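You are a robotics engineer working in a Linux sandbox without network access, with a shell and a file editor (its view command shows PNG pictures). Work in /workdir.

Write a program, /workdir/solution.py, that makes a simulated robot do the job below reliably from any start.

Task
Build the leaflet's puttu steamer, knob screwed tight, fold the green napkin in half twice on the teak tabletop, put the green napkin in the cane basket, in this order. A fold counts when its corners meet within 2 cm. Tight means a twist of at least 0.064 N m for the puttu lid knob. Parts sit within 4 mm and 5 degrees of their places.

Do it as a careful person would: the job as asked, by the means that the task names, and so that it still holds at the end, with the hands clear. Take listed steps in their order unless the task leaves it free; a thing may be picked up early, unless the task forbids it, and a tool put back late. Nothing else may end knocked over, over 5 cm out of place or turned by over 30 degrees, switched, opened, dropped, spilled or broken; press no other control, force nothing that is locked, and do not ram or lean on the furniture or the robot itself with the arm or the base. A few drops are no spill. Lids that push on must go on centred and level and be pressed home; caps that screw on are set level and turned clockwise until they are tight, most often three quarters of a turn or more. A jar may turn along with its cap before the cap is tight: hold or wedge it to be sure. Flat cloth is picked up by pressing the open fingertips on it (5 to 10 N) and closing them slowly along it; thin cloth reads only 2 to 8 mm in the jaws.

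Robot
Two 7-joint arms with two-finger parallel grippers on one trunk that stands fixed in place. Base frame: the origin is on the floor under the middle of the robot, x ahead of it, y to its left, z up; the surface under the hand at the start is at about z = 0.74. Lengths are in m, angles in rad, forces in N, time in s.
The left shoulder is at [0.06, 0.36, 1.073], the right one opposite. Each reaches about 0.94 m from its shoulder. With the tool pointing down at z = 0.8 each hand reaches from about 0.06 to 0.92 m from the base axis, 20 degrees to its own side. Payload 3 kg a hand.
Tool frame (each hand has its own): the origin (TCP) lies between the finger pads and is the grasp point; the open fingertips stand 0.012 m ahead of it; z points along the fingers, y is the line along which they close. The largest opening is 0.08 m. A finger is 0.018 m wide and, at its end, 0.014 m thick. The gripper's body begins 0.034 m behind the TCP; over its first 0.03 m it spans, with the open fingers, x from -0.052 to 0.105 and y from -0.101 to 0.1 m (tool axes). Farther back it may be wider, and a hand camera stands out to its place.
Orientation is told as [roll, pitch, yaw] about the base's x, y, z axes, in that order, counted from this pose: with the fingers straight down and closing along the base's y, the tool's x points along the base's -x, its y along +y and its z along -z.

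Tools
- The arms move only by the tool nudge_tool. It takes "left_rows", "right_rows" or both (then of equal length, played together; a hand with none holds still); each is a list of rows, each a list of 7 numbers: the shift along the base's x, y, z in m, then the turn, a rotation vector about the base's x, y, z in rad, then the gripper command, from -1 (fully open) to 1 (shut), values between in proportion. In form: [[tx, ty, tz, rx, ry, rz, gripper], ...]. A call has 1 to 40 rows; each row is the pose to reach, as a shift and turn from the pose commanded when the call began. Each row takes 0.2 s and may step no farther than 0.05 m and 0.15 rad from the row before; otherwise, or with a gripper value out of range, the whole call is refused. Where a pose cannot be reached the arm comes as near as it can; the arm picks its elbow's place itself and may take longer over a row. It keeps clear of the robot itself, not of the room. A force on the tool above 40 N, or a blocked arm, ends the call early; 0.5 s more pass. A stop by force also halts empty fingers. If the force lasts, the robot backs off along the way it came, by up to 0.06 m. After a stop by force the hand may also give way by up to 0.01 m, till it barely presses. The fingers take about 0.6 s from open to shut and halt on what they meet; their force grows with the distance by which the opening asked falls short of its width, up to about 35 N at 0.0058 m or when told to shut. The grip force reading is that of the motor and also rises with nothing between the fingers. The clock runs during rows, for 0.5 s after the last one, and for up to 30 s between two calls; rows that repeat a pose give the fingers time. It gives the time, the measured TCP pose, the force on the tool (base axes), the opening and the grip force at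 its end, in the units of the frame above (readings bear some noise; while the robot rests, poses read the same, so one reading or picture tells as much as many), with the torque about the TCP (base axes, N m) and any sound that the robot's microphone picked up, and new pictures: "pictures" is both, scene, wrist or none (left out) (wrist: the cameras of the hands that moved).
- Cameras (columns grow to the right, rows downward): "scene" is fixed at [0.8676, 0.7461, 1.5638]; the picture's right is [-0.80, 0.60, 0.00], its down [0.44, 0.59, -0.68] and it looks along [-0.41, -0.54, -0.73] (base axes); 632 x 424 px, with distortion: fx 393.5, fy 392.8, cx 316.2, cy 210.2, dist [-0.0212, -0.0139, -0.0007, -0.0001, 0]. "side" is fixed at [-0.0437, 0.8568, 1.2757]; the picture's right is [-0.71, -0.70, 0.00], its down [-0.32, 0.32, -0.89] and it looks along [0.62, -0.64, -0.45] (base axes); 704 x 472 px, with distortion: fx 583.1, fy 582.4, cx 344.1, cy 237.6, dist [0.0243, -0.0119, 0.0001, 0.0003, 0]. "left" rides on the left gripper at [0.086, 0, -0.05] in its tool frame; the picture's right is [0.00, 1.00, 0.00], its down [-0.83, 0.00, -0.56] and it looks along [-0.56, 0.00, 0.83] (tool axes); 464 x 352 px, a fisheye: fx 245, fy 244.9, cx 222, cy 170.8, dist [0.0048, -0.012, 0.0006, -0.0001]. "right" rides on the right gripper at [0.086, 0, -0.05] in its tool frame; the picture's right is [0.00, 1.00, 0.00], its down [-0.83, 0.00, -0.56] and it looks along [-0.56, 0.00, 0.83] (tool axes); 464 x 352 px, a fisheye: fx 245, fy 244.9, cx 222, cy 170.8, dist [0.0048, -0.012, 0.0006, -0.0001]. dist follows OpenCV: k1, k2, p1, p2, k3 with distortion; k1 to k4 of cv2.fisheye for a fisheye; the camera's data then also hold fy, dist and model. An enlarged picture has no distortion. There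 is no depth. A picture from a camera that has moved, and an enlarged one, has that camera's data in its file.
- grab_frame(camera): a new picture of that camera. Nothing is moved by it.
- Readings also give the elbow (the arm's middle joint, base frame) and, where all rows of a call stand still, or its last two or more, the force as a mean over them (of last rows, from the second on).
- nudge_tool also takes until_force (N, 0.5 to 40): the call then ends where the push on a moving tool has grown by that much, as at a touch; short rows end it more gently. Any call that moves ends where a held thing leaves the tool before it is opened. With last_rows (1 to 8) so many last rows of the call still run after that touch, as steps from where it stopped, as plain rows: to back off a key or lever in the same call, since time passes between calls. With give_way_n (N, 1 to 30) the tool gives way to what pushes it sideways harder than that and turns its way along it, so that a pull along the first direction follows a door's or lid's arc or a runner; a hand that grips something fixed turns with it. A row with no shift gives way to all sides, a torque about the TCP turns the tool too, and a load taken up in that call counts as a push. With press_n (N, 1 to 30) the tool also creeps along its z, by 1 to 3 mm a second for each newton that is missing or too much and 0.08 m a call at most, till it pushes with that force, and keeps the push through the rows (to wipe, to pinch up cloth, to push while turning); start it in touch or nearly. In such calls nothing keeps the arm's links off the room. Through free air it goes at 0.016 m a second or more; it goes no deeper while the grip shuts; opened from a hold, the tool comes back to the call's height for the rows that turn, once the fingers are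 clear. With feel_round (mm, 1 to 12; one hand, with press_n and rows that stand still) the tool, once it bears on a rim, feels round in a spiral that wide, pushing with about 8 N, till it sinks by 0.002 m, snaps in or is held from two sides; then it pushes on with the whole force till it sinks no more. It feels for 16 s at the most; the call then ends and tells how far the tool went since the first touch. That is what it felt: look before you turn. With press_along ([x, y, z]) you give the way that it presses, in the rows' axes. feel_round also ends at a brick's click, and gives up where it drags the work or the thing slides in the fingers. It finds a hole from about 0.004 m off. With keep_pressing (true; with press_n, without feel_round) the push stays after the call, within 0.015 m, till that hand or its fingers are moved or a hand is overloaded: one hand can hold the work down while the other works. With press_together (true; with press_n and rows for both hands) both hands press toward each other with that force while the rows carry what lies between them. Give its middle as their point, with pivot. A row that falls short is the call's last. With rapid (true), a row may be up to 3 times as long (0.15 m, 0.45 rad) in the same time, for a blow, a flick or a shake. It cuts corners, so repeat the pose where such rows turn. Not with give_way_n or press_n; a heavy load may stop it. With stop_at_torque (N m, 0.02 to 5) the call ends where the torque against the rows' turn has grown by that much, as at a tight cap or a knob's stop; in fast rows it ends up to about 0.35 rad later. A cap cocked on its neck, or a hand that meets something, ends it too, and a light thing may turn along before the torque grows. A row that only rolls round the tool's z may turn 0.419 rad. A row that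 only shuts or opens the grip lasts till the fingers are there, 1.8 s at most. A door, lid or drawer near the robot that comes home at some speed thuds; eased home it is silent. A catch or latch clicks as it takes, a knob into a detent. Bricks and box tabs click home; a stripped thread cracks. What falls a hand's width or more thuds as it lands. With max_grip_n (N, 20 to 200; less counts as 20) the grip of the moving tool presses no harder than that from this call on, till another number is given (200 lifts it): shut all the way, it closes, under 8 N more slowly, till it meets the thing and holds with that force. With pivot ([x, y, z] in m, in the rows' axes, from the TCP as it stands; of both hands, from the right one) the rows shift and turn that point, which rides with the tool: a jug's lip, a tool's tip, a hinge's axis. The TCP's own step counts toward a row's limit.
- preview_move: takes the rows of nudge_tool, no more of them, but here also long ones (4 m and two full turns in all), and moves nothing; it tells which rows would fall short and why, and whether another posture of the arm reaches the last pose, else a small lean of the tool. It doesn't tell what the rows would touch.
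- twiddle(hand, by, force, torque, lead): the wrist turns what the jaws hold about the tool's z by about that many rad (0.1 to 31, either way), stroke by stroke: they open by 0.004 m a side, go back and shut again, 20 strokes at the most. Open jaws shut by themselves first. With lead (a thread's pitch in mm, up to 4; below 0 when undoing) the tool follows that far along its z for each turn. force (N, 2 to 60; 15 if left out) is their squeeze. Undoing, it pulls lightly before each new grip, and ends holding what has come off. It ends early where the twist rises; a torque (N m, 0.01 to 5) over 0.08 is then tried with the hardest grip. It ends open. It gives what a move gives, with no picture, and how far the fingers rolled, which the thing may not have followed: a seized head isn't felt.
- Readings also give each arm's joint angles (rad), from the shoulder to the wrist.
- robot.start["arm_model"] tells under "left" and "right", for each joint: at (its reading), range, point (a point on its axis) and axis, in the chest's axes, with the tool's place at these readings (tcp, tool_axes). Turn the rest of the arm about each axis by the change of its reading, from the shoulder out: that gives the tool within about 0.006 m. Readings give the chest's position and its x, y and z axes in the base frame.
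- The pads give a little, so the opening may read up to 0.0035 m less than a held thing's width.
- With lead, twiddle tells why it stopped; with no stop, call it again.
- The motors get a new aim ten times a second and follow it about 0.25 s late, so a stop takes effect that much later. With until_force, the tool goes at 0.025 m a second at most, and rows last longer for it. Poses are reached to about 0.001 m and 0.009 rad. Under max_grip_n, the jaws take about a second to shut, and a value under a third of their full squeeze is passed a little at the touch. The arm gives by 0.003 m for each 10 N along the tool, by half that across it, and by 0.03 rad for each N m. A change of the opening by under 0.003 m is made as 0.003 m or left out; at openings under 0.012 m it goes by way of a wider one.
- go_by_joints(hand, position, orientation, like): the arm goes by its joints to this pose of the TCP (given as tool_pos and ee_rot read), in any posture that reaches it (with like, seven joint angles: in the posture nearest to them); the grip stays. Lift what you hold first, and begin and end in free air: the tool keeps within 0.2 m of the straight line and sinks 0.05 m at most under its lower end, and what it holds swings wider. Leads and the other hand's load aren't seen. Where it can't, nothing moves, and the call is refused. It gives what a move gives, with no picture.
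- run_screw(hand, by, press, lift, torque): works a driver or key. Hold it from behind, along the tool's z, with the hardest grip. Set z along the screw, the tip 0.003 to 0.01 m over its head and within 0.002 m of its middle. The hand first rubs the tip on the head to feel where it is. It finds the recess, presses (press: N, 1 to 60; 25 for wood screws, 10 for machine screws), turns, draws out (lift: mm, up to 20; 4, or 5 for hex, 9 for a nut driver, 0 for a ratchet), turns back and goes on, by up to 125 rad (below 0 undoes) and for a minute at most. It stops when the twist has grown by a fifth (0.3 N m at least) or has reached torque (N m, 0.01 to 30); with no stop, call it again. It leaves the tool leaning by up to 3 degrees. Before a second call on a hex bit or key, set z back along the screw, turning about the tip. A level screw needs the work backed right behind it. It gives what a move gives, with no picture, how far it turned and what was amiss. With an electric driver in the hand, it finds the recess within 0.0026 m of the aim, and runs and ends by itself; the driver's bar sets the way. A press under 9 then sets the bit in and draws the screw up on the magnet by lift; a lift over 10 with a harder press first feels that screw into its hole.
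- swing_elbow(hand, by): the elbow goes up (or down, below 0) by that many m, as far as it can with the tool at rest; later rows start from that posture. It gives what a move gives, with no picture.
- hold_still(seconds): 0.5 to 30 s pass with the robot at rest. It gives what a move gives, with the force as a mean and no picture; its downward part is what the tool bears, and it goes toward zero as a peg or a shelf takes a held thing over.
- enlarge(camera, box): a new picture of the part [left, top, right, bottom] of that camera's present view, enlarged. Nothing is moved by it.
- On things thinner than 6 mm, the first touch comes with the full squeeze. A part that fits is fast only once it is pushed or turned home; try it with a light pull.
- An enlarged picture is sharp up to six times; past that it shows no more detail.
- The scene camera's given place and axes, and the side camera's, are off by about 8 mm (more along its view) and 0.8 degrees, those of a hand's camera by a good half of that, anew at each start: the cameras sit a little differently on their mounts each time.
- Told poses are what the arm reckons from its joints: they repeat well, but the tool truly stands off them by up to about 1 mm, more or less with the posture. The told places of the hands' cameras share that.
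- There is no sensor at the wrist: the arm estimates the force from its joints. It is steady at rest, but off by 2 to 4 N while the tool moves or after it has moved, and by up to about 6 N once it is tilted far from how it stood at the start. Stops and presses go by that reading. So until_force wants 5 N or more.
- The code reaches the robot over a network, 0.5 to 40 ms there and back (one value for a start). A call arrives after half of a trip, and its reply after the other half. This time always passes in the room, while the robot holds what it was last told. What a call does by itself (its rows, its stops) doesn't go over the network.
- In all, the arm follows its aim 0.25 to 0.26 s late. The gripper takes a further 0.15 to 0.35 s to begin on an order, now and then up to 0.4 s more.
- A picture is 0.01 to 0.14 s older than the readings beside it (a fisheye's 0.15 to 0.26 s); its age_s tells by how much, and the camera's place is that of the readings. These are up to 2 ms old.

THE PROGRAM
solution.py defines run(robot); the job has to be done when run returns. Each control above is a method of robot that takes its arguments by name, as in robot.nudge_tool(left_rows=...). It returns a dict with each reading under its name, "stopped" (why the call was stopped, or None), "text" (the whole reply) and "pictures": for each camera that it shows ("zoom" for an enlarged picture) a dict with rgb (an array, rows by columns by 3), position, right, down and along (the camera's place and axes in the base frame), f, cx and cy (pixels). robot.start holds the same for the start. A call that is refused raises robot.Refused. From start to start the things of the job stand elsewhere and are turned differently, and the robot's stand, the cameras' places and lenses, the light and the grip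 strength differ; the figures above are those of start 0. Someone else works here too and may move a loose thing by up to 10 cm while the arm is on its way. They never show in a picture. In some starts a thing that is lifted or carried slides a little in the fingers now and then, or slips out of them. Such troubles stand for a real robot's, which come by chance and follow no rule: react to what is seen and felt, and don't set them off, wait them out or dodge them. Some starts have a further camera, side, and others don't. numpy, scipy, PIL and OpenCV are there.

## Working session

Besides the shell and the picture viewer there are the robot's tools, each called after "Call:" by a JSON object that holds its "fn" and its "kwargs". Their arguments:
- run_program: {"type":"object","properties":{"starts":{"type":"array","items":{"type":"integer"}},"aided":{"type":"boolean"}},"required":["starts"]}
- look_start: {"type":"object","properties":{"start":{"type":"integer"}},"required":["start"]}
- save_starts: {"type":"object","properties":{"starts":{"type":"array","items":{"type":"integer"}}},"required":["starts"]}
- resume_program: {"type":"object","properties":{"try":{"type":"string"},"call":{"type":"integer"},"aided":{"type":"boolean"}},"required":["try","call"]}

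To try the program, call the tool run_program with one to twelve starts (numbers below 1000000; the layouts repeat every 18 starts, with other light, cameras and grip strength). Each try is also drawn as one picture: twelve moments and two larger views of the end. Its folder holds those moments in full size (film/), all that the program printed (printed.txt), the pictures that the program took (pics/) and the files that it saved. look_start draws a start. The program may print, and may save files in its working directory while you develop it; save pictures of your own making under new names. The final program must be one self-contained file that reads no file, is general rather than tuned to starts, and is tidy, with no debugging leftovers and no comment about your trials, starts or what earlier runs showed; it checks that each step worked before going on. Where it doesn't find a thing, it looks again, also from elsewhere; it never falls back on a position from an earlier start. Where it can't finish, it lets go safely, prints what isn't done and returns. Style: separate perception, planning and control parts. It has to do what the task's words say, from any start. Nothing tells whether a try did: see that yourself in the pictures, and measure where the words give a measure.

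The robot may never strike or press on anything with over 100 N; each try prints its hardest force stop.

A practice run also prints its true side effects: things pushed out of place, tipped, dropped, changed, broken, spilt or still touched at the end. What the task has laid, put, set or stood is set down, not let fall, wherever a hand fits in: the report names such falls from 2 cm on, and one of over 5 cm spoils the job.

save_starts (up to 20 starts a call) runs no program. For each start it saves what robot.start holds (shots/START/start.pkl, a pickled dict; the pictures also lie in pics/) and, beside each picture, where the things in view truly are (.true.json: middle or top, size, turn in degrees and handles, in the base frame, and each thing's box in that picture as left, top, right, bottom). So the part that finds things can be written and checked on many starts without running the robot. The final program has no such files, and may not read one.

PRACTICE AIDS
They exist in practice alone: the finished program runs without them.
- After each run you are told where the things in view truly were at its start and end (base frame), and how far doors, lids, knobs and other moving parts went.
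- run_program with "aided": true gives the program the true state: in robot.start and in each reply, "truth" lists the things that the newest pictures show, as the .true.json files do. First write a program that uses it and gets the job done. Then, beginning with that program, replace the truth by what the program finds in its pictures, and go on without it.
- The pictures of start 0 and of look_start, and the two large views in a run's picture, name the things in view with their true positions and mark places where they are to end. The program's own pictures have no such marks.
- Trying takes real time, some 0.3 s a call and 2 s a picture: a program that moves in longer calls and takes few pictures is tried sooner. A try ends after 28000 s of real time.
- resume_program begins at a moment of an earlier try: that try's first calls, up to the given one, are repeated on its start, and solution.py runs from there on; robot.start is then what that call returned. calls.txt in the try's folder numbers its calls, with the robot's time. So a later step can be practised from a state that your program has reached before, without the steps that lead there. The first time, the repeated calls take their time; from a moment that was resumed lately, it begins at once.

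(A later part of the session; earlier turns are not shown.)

Call:
{"fn": "run_program", "kwargs": {"starts": [0,3,4,6,9,16], "aided": true}}

```text
start 0: the program ran to its end; ended at 35 s after 19 calls; force stops 1, the hardest at 40 N; side effects: green napkin is still touched; picture: runs/022_start0/film.png
truly, at the start (base frame, m): puttu pot middle [0.541, 0.308, 0.799], turned -25.0 degrees; steam nozzle middle [0.374, 0.277, 0.772], turned 92.0 degrees; sieve disc middle [0.659, 0.395, 0.764], turned 101.0 degrees; puttu cup lid middle [0.563, 0.477, 0.77], turned -167.0 degrees; puttu cup middle [0.405, 0.494, 0.781], turned 59.0 degrees; puttu lid knob middle [0.397, 0.352, 0.759], turned -100.0 degrees; green napkin middle [0.493, -0.021, 0.764], its own corners [[0.524, -0.028, 0.741], [0.47, 0.065, 0.741], [0.427, 0.028, 0.757], [0.575, -0.16, 0.754]], 18% lying open; teak tabletop top [0.685, 0.003, 0.74], turned -90.0 degrees; cane basket top [0.485, -0.307, 0.745], turned -97.0 degrees; yellow prep board middle [0.497, 0.361, 0.745], turned -88.0 degrees; puttu steamer leaflet middle [0.845, 0.402, 0.873], turned -75.0 degrees; cane basket middle [0.485, -0.307, 0.757], turned -97.0 degrees
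truly, at the end (base frame, m): puttu pot middle [0.555, 0.456, 0.799], turned -35.0 degrees; steam nozzle middle [0.383, 0.45, 0.772], turned 82.0 degrees; sieve disc middle [0.684, 0.521, 0.764], turned 91.0 degrees; puttu cup lid middle [0.603, 0.617, 0.77], turned -176.0 degrees; puttu cup middle [0.45, 0.659, 0.781], turned 50.0 degrees; puttu lid knob middle [0.419, 0.521, 0.759], turned -109.0 degrees; green napkin middle [0.488, 0.199, 0.756], its own corners [[0.598, 0.183, 0.741], [0.442, 0.046, 0.741], [0.575, 0.192, 0.741], [0.502, 0.351, 0.76]], 35% lying open; teak tabletop top [0.685, 0.003, 0.74], turned -90.0 degrees; cane basket top [0.485, -0.307, 0.745], turned -97.0 degrees; yellow prep board middle [0.519, 0.514, 0.745], turned -98.0 degrees; puttu steamer leaflet middle [0.846, 0.402, 0.873], turned -75.0 degrees; cane basket middle [0.485, -0.307, 0.757], turned -97.0 degrees

start 3: the program ran to its end; ended at 23 s after 13 calls; force stops 1, the hardest at 40 N; side effects: cane basket is still touched; green napkin is still touched; picture: runs/022_start3/film.png
truly, at the start (base frame, m): puttu pot middle [0.482, 0.342, 0.799], turned -89.0 degrees; steam nozzle middle [0.348, 0.291, 0.772], turned -76.0 degrees; sieve disc middle [0.622, 0.361, 0.764], turned 5.0 degrees; puttu cup lid middle [0.543, 0.541, 0.768], turned 137.0 degrees; puttu cup middle [0.367, 0.497, 0.781], turned 173.0 degrees; puttu lid knob middle [0.387, 0.388, 0.759], turned 102.0 degrees; green napkin middle [0.569, 0.015, 0.762], its own corners [[0.592, 0.004, 0.741], [0.597, 0.109, 0.741], [0.552, 0.096, 0.742], [0.497, -0.102, 0.741]], 22% lying open; teak tabletop top [0.685, 0.053, 0.74], turned -90.0 degrees; cane basket top [0.53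, -0.283, 0.745], turned -83.0 degrees; yellow prep board middle [0.481, 0.402, 0.745], turned -89.0 degrees; cane basket middle [0.53, -0.283, 0.757], turned -83.0 degrees
truly, at the end (base frame, m): puttu pot middle [0.464, 0.468, 0.799], turned -69.0 degrees; steam nozzle middle [0.356, 0.375, 0.772], turned -56.0 degrees; sieve disc middle [0.59, 0.534, 0.764], turned 26.0 degrees; puttu cup lid middle [0.453, 0.677, 0.768], turned 157.0 degrees; puttu cup middle [0.302, 0.574, 0.781], turned -167.0 degrees; puttu lid knob middle [0.359, 0.479, 0.759], turned 123.0 degrees; green napkin middle [0.569, 0.015, 0.761], its own corners [[0.592, 0.004, 0.741], [0.597, 0.109, 0.741], [0.552, 0.096, 0.742], [0.498, -0.103, 0.741]], 22% lying open; teak tabletop top [0.685, 0.053, 0.74], turned -90.0 degrees; cane basket top [0.53, -0.285, 0.745], turned -84.0 degrees; cane basket middle [0.53, -0.285, 0.757], turned -84.0 degrees

start 4: the program ran to its end; ended at 105 s after 53 calls; force stops 1, the hardest at 40 N; side effects: none; picture: runs/022_start4/film.png
truly, at the start (base frame, m): puttu pot middle [0.436, 0.377, 0.799], turned -89.0 degrees; steam nozzle middle [0.293, 0.362, 0.772], turned -133.0 degrees; sieve disc middle [0.595, 0.319, 0.764], turned 137.0 degrees; puttu cup lid middle [0.579, 0.486, 0.77], turned -108.0 degrees; puttu cup middle [0.362, 0.573, 0.781], turned 54.0 degrees; puttu lid knob middle [0.3, 0.446, 0.759], turned 91.0 degrees; green napkin middle [0.431, 0.057, 0.762], its own corners [[0.456, 0.057, 0.741], [0.423, 0.158, 0.741], [0.382, 0.112, 0.771], [0.447, -0.089, 0.741]], 23% lying open; teak tabletop top [0.635, 0.103, 0.74], turned -90.0 degrees; cane basket top [0.417, -0.27, 0.745], turned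 -77.0 degrees; yellow prep board middle [0.435, 0.437, 0.745], turned -89.0 degrees; puttu steamer leaflet middle [0.785, 0.503, 0.873], turned -97.0 degrees
truly, at the end (base frame, m): puttu pot middle [0.385, 0.565, 0.799], turned -49.0 degrees; steam nozzle middle [0.288, 0.44, 0.772], turned -111.0 degrees; sieve disc middle [0.585, 0.508, 0.764], turned 159.0 degrees; puttu cup lid middle [0.511, 0.657, 0.77], turned -87.0 degrees; puttu cup middle [0.275, 0.662, 0.781], turned 76.0 degrees; puttu lid knob middle [0.264, 0.521, 0.759], turned 112.0 degrees; green napkin middle [0.437, 0.23, 0.747], its own corners [[0.412, 0.224, 0.741], [0.449, 0.436, 0.741], [0.48, 0.241, 0.741], [0.416, 0.046, 0.756]], 63% lying open; teak tabletop top [0.635, 0.103, 0.74], turned -90.0 degrees; cane basket top [0.417, -0.274, 0.745], turned -78.0 degrees; yellow prep board middle [0.393, 0.562, 0.745], turned -68.0 degrees; puttu steamer leaflet middle [0.785, 0.503, 0.873], turned -97.0 degrees; cane basket middle [0.417, -0.274, 0.757], turned -78.0 degrees

start 6: the program ran to its end; ended at 42 s after 19 calls; force stops 1, the hardest at 40 N; side effects: puttu pot is still touched; green napkin is still touched; picture: runs/022_start6/film.png
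truly, at the start (base frame, m): puttu pot middle [0.529, 0.281, 0.799], turned 168.0 degrees; steam nozzle middle [0.344, 0.236, 0.772], turned 178.0 degrees; sieve disc middle [0.643, 0.299, 0.764], turned 45.0 degrees; puttu cup lid middle [0.604, 0.462, 0.77], turned 48.0 degrees; puttu cup middle [0.43, 0.474, 0.781], turned -150.0 degrees; puttu lid knob middle [0.367, 0.347, 0.759], turned -88.0 degrees; green napkin middle [0.537, -0.062, 0.766], its own corners [[0.569, -0.07, 0.74], [0.563, 0.037, 0.741], [0.505, 0.014, 0.749], [0.549, -0.2, 0.756]], 22% lying open; teak tabletop top [0.685, 0.003, 0.74], turned -90.0 degrees; cane basket top [0.482, -0.298, 0.745], turned -86.0 degrees; yellow prep board middle [0.484, 0.35, 0.745], turned -94.0 degrees; cane basket middle [0.482, -0.298, 0.757], turned -86.0 degrees
truly, at the end (base frame, m): puttu pot middle [0.54, 0.427, 0.799], turned 158.0 degrees; steam nozzle middle [0.35, 0.411, 0.772], turned 169.0 degrees; sieve disc middle [0.655, 0.425, 0.764], turned 35.0 degrees; puttu cup lid middle [0.645, 0.591, 0.77], turned 38.0 degrees; puttu cup middle [0.451, 0.67, 0.764], turned -167.0 degrees; puttu lid knob middle [0.391, 0.519, 0.759], turned -98.0 degrees; green napkin middle [0.473, 0.254, 0.768], its own corners [[0.446, 0.26, 0.742], [0.521, 0.321, 0.803], [0.535, 0.112, 0.741], [0.417, 0.138, 0.74]], 22% lying open; teak tabletop top [0.685, 0.003, 0.74], turned -90.0 degrees; cane basket top [0.482, -0.298, 0.745], turned -86.0 degrees; yellow prep board middle [0.508, 0.502, 0.745], turned -103.0 degrees; cane basket middle [0.482, -0.298, 0.757], turned -86.0 degrees; puttu steamer leaflet middle [0.913, 0.323, 0.873], turned -79.0 degrees; tomato slice middle [0.565, 0.143, 0.435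], turned 90.0 degrees

start 9: the program ran to its end; ended at 89 s after 40 calls; force stops 1, the hardest at 42 N; side effects: puttu pot is still touched; picture: runs/022_start9/film.png
truly, at the start (base frame, m): puttu pot middle [0.572, 0.367, 0.799], turned 49.0 degrees; steam nozzle middle [0.427, 0.366, 0.772], turned 94.0 degrees; sieve disc middle [0.71, 0.441, 0.764], turned 108.0 degrees; puttu cup lid middle [0.626, 0.566, 0.77], turned -162.0 degrees; puttu cup middle [0.486, 0.523, 0.781], turned -176.0 degrees; puttu lid knob middle [0.378, 0.434, 0.759], turned -135.0 degrees; green napkin middle [0.516, 0.071, 0.76], its own corners [[0.542, 0.069, 0.741], [0.518, 0.167, 0.741], [0.463, 0.123, 0.759], [0.549, -0.071, 0.741]], 21% lying open; teak tabletop top [0.735, 0.103, 0.74], turned -90.0 degrees; cane basket top [0.532, -0.24, 0.745], turned -88.0 degrees; cane basket middle [0.532, -0.24, 0.757], turned -88.0 degrees; yellow prep board middle [0.546, 0.455, 0.745], turned -86.0 degrees
truly, at the end (base frame, m): puttu pot middle [0.615, 0.55, 0.799], turned 25.0 degrees; steam nozzle middle [0.442, 0.545, 0.772], turned 79.0 degrees; sieve disc middle [0.734, 0.547, 0.764], turned 94.0 degrees; puttu cup lid middle [0.684, 0.689, 0.77], turned -177.0 degrees; puttu cup middle [0.537, 0.682, 0.781], turned 169.0 degrees; puttu lid knob middle [0.366, 0.483, 0.752], turned -102.0 degrees; green napkin middle [0.553, 0.295, 0.752], its own corners [[0.589, 0.095, 0.741], [0.512, 0.204, 0.748], [0.507, 0.454, 0.743], [0.603, 0.286, 0.741]], 33% lying open; teak tabletop top [0.735, 0.103, 0.74], turned -90.0 degrees; cane basket top [0.532, -0.24, 0.745], turned -88.0 degrees; yellow prep board middle [0.579, 0.601, 0.745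], turned -100.0 degrees; puttu steamer leaflet middle [0.931, 0.477, 0.873], turned -96.0 degrees; cane basket middle [0.532, -0.24, 0.757], turned -88.0 degrees

start 16: the program ran to its end; ended at 216 s after 87 calls; force stops 0; side effects: none; picture: runs/022_start16/film.png
truly, at the start (base frame, m): puttu pot middle [0.469, 0.363, 0.799], turned 178.0 degrees; steam nozzle middle [0.337, 0.349, 0.772], turned -133.0 degrees; sieve disc middle [0.649, 0.443, 0.764], turned 110.0 degrees; puttu cup lid middle [0.576, 0.571, 0.77], turned 149.0 degrees; puttu cup middle [0.404, 0.566, 0.781], turned -74.0 degrees; puttu lid knob middle [0.32, 0.468, 0.759], turned -145.0 degrees; green napkin middle [0.502, 0.124, 0.765], its own corners [[0.527, 0.111, 0.741], [0.502, 0.224, 0.741], [0.442, 0.183, 0.774], [0.534, -0.045, 0.743]], 21% lying open; teak tabletop top [0.685, 0.103, 0.74], turned -90.0 degrees; cane basket top [0.502, -0.266, 0.745], turned -87.0 degrees; yellow prep board middle [0.489, 0.456, 0.745], turned -87.0 degrees; puttu steamer leaflet middle [0.822, 0.495, 0.873], turned -87.0 degrees; cane basket middle [0.502, -0.266, 0.757], turned -87.0 degrees
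truly, at the end (base frame, m): puttu pot middle [0.439, 0.555, 0.799], turned -162.0 degrees; steam nozzle middle [0.337, 0.463, 0.772], turned -121.0 degrees; sieve disc middle [0.623, 0.619, 0.764], turned 123.0 degrees; puttu cup lid middle [0.525, 0.729, 0.77], turned 162.0 degrees; puttu cup middle [0.365, 0.722, 0.794], turned -46.0 degrees; puttu lid knob middle [0.296, 0.575, 0.759], turned -132.0 degrees; green napkin middle [0.527, 0.082, 0.742], its own corners [[0.356, -0.096, 0.741], [0.695, -0.071, 0.747], [0.691, 0.24, 0.747], [0.369, 0.249, 0.748]], 88% lying open; teak tabletop top [0.685, 0.103, 0.74], turned -90.0 degrees; cane basket top [0.502, -0.266, 0.745], turned -87.0 degrees; cane basket middle [0.502, -0.266, 0.757], turned -87.0 degrees
```

```bash
cd /workdir && ls -la . src dev tmp runs
```

```text
.:
total 80
drwxr-xr-x 10 agent agent  4096 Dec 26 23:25 .
drwxr-xr-x 22 root  root   4096 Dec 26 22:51 ..
drwxr-xr-x  2 agent agent  4096 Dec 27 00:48 __pycache__
drwxr-xr-x  2 agent agent  4096 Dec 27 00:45 dev
drwxr-xr-x  2 agent agent  4096 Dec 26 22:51 pics
drwxr-xr-x 52 agent agent  4096 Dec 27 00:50 runs
drwxr-xr-x 20 agent agent  4096 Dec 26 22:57 shots
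-rw-r--r--  1 agent agent 36675 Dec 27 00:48 solution.py
drwxr-xr-x  2 agent agent  4096 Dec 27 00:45 src
drwxr-xr-x  3 agent agent  4096 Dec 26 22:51 start0
drwxr-xr-x  2 agent agent  4096 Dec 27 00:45 tmp

dev:
total 56
drwxr-xr-x  2 agent agent 4096 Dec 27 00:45 .
drwxr-xr-x 10 agent agent 4096 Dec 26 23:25 ..
-rw-r--r--  1 agent agent 5692 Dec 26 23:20 base.py
-rw-r--r--  1 agent agent 8366 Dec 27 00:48 dbg.py
-rwxr-xr-x  1 agent agent  168 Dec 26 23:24 exp.sh
-rw-r--r--  1 agent agent 1284 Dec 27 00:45 lib.py
-rwxr-xr-x  1 agent agent   62 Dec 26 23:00 mk.sh
-rw-r--r--  1 agent agent  610 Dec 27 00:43 plaid.py
-rw-r--r--  1 agent agent 1423 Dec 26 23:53 prof.py
-rw-r--r--  1 agent agent  505 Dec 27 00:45 t_nap.py
-rwxr-xr-x  1 agent agent  745 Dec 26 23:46 tile.py

runs:
total 208
drwxr-xr-x 52 agent agent 4096 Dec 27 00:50 .
drwxr-xr-x 10 agent agent 4096 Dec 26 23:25 ..
drwxr-xr-x  4 agent agent 4096 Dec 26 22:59 002_start7
drwxr-xr-x  4 agent agent 4096 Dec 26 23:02 003_start4
drwxr-xr-x  4 agent agent 4096 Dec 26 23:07 004_start4
drwxr-xr-x  4 agent agent 4096 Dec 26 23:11 005_start3
drwxr-xr-x  4 agent agent 4096 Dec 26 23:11 005_start4
drwxr-xr-x  4 agent agent 4096 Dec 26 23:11 005_start9
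drwxr-xr-x  4 agent agent 4096 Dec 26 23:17 006_start0
drwxr-xr-x  4 agent agent 4096 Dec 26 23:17 006_start12
drwxr-xr-x  4 agent agent 4096 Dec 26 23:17 006_start15
drwxr-xr-x  4 agent agent 4096 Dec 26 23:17 006_start16
drwxr-xr-x  4 agent agent 4096 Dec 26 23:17 006_start17
drwxr-xr-x  4 agent agent 4096 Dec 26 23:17 006_start4
drwxr-xr-x  4 agent agent 4096 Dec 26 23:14 006_start6
drwxr-xr-x  4 agent agent 4096 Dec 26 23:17 006_start9
drwxr-xr-x  4 agent agent 4096 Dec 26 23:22 007_start5
drwxr-xr-x  4 agent agent 4096 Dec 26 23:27 008_start12
drwxr-xr-x  4 agent agent 4096 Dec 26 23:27 008_start16
drwxr-xr-x  4 agent agent 4096 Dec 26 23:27 008_start17
drwxr-xr-x  4 agent agent 4096 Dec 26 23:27 008_start4
drwxr-xr-x  4 agent agent 4096 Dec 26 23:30 008_start9
drwxr-xr-x  4 agent agent 4096 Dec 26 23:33 009_start12
drwxr-xr-x  4 agent agent 4096 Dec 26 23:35 009_start16
drwxr-xr-x  4 agent agent 4096 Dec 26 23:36 009_start4
drwxr-xr-x  4 agent agent 4096 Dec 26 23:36 009_start9
drwxr-xr-x  4 agent agent 4096 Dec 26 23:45 010_start4
drwxr-xr-x  4 agent agent 4096 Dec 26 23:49 011_start4
drwxr-xr-x  4 agent agent 4096 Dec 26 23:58 012_start0
drwxr-xr-x  4 agent agent 4096 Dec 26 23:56 012_start11
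drwxr-xr-x  4 agent agent 4096 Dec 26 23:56 012_start16
drwxr-xr-x  4 agent agent 4096 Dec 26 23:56 012_start5
drwxr-xr-x  4 agent agent 4096 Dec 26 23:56 012_start6
drwxr-xr-x  4 agent agent 4096 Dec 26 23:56 012_start9
drwxr-xr-x  4 agent agent 4096 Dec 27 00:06 013_start0
drwxr-xr-x  4 agent agent 4096 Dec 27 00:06 013_start5
drwxr-xr-x  4 agent agent 4096 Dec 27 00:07 013_start6
drwxr-xr-x  4 agent agent 4096 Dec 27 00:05 013_start9
drwxr-xr-x  4 agent agent 4096 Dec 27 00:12 014_start0
drwxr-xr-x  4 agent agent 4096 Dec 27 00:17 015_start0
drwxr-xr-x  4 agent agent 4096 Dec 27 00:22 016_start4
drwxr-xr-x  4 agent agent 4096 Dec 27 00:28 017_start4
drwxr-xr-x  4 agent agent 4096 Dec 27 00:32 018_start4
drwxr-xr-x  4 agent agent 4096 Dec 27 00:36 019_start4
drwxr-xr-x  4 agent agent 4096 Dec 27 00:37 020_start4
drwxr-xr-x  4 agent agent 4096 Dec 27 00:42 021_start4
drwxr-xr-x  4 agent agent 4096 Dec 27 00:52 022_start0
drwxr-xr-x  4 agent agent 4096 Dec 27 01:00 022_start16
drwxr-xr-x  4 agent agent 4096 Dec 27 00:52 022_start3
drwxr-xr-x  4 agent agent 4096 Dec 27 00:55 022_start4
drwxr-xr-x  4 agent agent 4096 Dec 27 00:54 022_start6
drwxr-xr-x  4 agent agent 4096 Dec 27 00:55 022_start9

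src:
total 44
drwxr-xr-x  2 agent agent 4096 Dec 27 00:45 .
drwxr-xr-x 10 agent agent 4096 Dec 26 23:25 ..
-rw-r--r--  1 agent agent 2894 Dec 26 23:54 00_geometry.py
-rw-r--r--  1 agent agent 3284 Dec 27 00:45 10_camera.py
-rw-r--r--  1 agent agent 2212 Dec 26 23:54 20_shapes.py
-rw-r--r--  1 agent agent 5477 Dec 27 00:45 30_napkin.py
-rw-r--r--  1 agent agent 3039 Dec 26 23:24 40_kinematics.py
-rw-r--r--  1 agent agent 3123 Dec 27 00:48 42_clearance.py
-rw-r--r--  1 agent agent 5189 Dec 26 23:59 60_rig.py

tmp:
total 13168
drwxr-xr-x  2 agent agent    4096 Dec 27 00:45 .
drwxr-xr-x 10 agent agent    4096 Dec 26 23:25 ..
-rw-r--r--  1 agent agent 1103167 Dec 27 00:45 a.png
-rw-r--r--  1 agent agent    3091 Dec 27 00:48 e.py
-rw-r--r--  1 agent agent    5601 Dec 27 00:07 e_asm.py
-rw-r--r--  1 agent agent  325268 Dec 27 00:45 n_009_start16_l1.png
-rw-r--r--  1 agent agent  340839 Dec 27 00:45 n_009_start4_l1.png
-rw-r--r--  1 agent agent  316070 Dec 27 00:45 n_009_start9_l1.png
-rw-r--r--  1 agent agent  305844 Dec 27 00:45 n_017_start4_t0.png
-rw-r--r--  1 agent agent  330289 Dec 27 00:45 n_017_start4_t1.png
-rw-r--r--  1 agent agent  676889 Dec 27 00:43 p0.png
-rw-r--r--  1 agent agent  261674 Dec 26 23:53 p1.png
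-rw-r--r--  1 agent agent  522231 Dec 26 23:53 p2.png
-rw-r--r--  1 agent agent  376267 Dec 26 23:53 p3.png
-rw-r--r--  1 agent agent  640681 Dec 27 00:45 p_scene.png
-rw-r--r--  1 agent agent  629539 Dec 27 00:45 p_side.png
-rw-r--r--  1 agent agent 2591783 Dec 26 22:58 sheet0.png
-rw-r--r--  1 agent agent 2526683 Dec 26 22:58 sheet1.png
-rw-r--r--  1 agent agent 2489576 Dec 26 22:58 sheet2.png
```

```bash
cd /workdir && cat src/00_geometry.py src/10_camera.py src/20_shapes.py
```

```text
"""Build the puttu steamer, fold the green napkin twice and lay it in the cane basket.

The file has three parts: perception (pictures to places), planning (places to
hand poses) and control (hand poses to robot calls, each step checked).
"""
import functools
import itertools
from dataclasses import dataclass, field, replace

import cv2
import numpy as np
from scipy import ndimage, optimize
from scipy.spatial.transform import Rotation

HANDS = ("left", "right")
UP = np.array([0.0, 0.0, 1.0])
FINGERS_DOWN = np.diag([-1.0, 1.0, -1.0])
FULL_OPENING = 0.08
FINGERTIP = 0.012


class StepFailed(Exception):
    """A step could not be carried out or did not pass its check."""


def other(hand):
    return "right" if hand == "left" else "left"


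def vec(*values):
    return np.array(values, dtype=float)


def norm(v):
    return np.linalg.norm(v, axis=-1)


def unit(v):
    v = np.asarray(v, dtype=float)
    return v / np.maximum(norm(v), 1e-12)[..., None]


def level(v):
    """The horizontal part of a vector."""
    return vec(v[0], v[1], 0.0)


def at_height(p, z):
    return vec(p[0], p[1], z)


def heading(v):
    return float(np.arctan2(v[1], v[0]))


def toward(angle):
    return vec(np.cos(angle), np.sin(angle), 0.0)


def wrap(angle):
    return (angle + np.pi) % (2 * np.pi) - np.pi


def angle_between(a, b):
    return float(np.arccos(np.clip(unit(a) @ unit(b), -1.0, 1.0)))


def turn(rotation_vector):
    return Rotation.from_rotvec(rotation_vector).as_matrix()


def turn_vector(matrix):
    return Rotation.from_matrix(matrix).as_rotvec()


def turn_onto(a, b):
    """The smallest rotation that takes direction a to direction b."""
    axis = np.cross(a, b)
    if norm(axis) < 1e-9:
        axis = np.cross(a, vec(0.6, 0.48, 0.64))
    return turn(unit(axis) * angle_between(a, b))


def pointing_down(yaw=0.0, lean=(0.0, 0.0)):
    """Tool axes with the fingers down, turned by yaw; the fingertips swing toward lean (rad)."""
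    return turn(vec(lean[1], -lean[0], 0.0)) @ turn(UP * yaw) @ FINGERS_DOWN


@dataclass(frozen=True)
class Pose:
    p: np.ndarray
    R: np.ndarray

    def __matmul__(self, local):
        if isinstance(local, Pose):
            return Pose(self.p + self.R @ local.p, self.R @ local.R)
        return self.p + np.asarray(local) @ self.R.T

    def inverse(self):
        return Pose(-self.R.T @ self.p, self.R.T)

    def shifted(self, shift):
        return Pose(self.p + shift, self.R)

    def raised(self, height):
        return self.shifted(UP * height)

    def nudged(self, change):
        """Shifted by change[:3] and turned about its own origin by change[3:]."""
        return Pose(self.p + change[:3], turn(change[3:]) @ self.R)

    def blend(self, goal, share):
        return self.nudged(share * np.r_[goal.p - self.p, turn_vector(goal.R @ self.R.T)])

    @property
    def axis(self):
        return self.R[:, 2]


# ---------------------------------------------------------------------------
# Perception: cameras
# ---------------------------------------------------------------------------

class View:
    """One picture with its camera; `tool` is the pose of the hand that carries the camera."""

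    def __init__(self, picture, tool=None, opening=FULL_OPENING):
        self.rgb = picture["rgb"]
        self.size = np.array(self.rgb.shape[1::-1])
        self.focal = vec(picture["f"], picture.get("fy", picture["f"]))
        self.centre = vec(picture["cx"], picture["cy"])
        self.fisheye = picture.get("model") == "fisheye"
        self.distortion = np.array(picture.get("dist", np.zeros(5)))
        axes = np.array([picture["right"], picture["down"], picture["along"]]).T
        self.told = Pose(np.array(picture["position"]), Rotation.from_matrix(axes).as_matrix())
        self.camera = self.told
        self.tool, self.opening = tool, opening

    def corrected(self, error):
        """Take the camera to sit off its told place by a shift and a turn in its own axes."""
        self.camera = self.told @ Pose(error[:3], turn(error[3:]))
        return self

    def project(self, points):
        local = (np.asarray(points) - self.camera.p) @ self.camera.R
        flat = local[..., :2] / np.maximum(local[..., 2:], 1e-3)
        radius = norm(flat)[..., None] + 1e-12
        if self.fisheye:
            angle = np.arctan(radius)
            flat = flat / radius * angle * np.polyval([*self.distortion[::-1], 1.0], angle ** 2)
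        elif self.distortion.any():
            flat = flat * np.polyval([*self.distortion[1::-1], 1.0], np.minimum(radius, 1.3) ** 2)
        return self.centre + self.focal * flat

    def own_hand(self):
        """A mask of what the gripper that carries the camera hides."""
        mask = np.zeros(self.rgb.shape[:2], np.uint8)
        if self.tool is not None:
            hiding = [*hand_boxes(self.opening)[:4] + [[-0.0015], [0.0015]], [(-0.03, -0.102, -0.07), (0.028, 0.102, -0.034)]]
            for box in hiding:
                corners = self.tool @ np.array(list(itertools.product(*np.transpose(box))))
                cv2.fillConvexPoly(mask, cv2.convexHull(self.project(corners).clip(-9999, 9999).astype(np.int32)), 255)
        return mask

    def sees(self, pixels, border=2):
        return ((pixels >= border) & (pixels <= self.size - 1 - border)).all(axis=-1)

    def cast(self, pixels, height):
        """Where the rays through pixels of a picture without distortion meet a level plane."""
        flat = (np.asarray(pixels) - self.centre) / self.focal
        rays = np.concatenate([flat, np.ones_like(flat[..., :1])], axis=-1) @ self.camera.R.T
        return self.camera.p + rays * (height - self.camera.p[2]) / rays[..., 2:]

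    def sample(self, image, pixels):
        """The image's values at the pixels, interpolated."""
        flat = np.asarray(pixels, dtype=np.float32).reshape(-1, 2)
        padded = np.pad(flat, ((0, -len(flat) % 256), (0, 0))).reshape(-1, 256, 2)
        values = cv2.remap(image, padded, None, cv2.INTER_LINEAR, borderMode=cv2.BORDER_REPLICATE)
        return values.reshape(-1, *image.shape[2:])[:len(flat)].reshape(*pixels.shape[:-1], *image.shape[2:])


# ---------------------------------------------------------------------------
# Perception: the steamer's parts
# ---------------------------------------------------------------------------

@dataclass(frozen=True, eq=False)
class Shape:
    """A turned part. Its frame has the origin in the middle of the foot, z up the axis and x along the handle."""
    name: str
    profile: np.ndarray
    handle: tuple = None

    @property
    def height(self):
        return self.profile[:, 1].max()

    @property
    def radius(self):
        return self.profile[:, 0].max()

    def surface(self):
        points = turned_points(self.profile)
        if self.handle:
            near, far, height, radius = self.handle
            rod = turned_points(np.array([(radius, near), (radius, far)]))
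            points = np.r_[points, rod[:, ::-1] + UP * height]
        return points


def ring(radius, height, count):
    angles = np.linspace(0, 2 * np.pi, count, endpoint=False)
    return np.c_[radius * np.cos(angles), radius * np.sin(angles), np.full(count, height)]


def turned_points(profile, spacing=0.006):
    outline = [np.linspace(a, b, int(norm(b - a) / spacing) + 1, endpoint=False) for a, b in itertools.pairwise(profile)]
    return np.concatenate([ring(r, z, int(2 * np.pi * r / spacing) + 6) for r, z in np.concatenate([*outline, profile[-1:]])])


def millimetres(*rows):
    return np.array(rows, dtype=float) / 1000


POT = Shape("pot", millimetres((48, 0), (56.5, 10), (57.5, 45), (52, 58), (35.5, 78), (35.5, 98)))
NOZZLE = Shape("nozzle", millimetres((32, 0), (32, 8), (40, 8), (40, 10), (9, 22), (9, 41), (5, 44)))
CUP = Shape("cup", millimetres((22, 0), (22, 2), (13.8, 8.5), (13.8, 16), (24, 18), (36.5, 34), (43, 62)),
            handle=(0.045, 0.092, 0.048, 0.007))
SIEVE = Shape("sieve", millimetres((21, 0), (21, 3), (4.5, 3), (4.5, 12), (6.5, 12), (6.5, 28)))
LID = Shape("lid", millimetres((37.5, 0), (37.5, 6), (45, 6), (45, 9), (36, 14.5), (20, 20.5), (7.2, 22), (7.2, 30),
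                               (2.5, 30), (2.5, 40)))
KNOB = Shape("knob", millimetres((9.5, 0), (11.7, 3), (11.7, 16), (9.5, 19)))
PARTS = (POT, NOZZLE, CUP, SIEVE, LID, KNOB)
```

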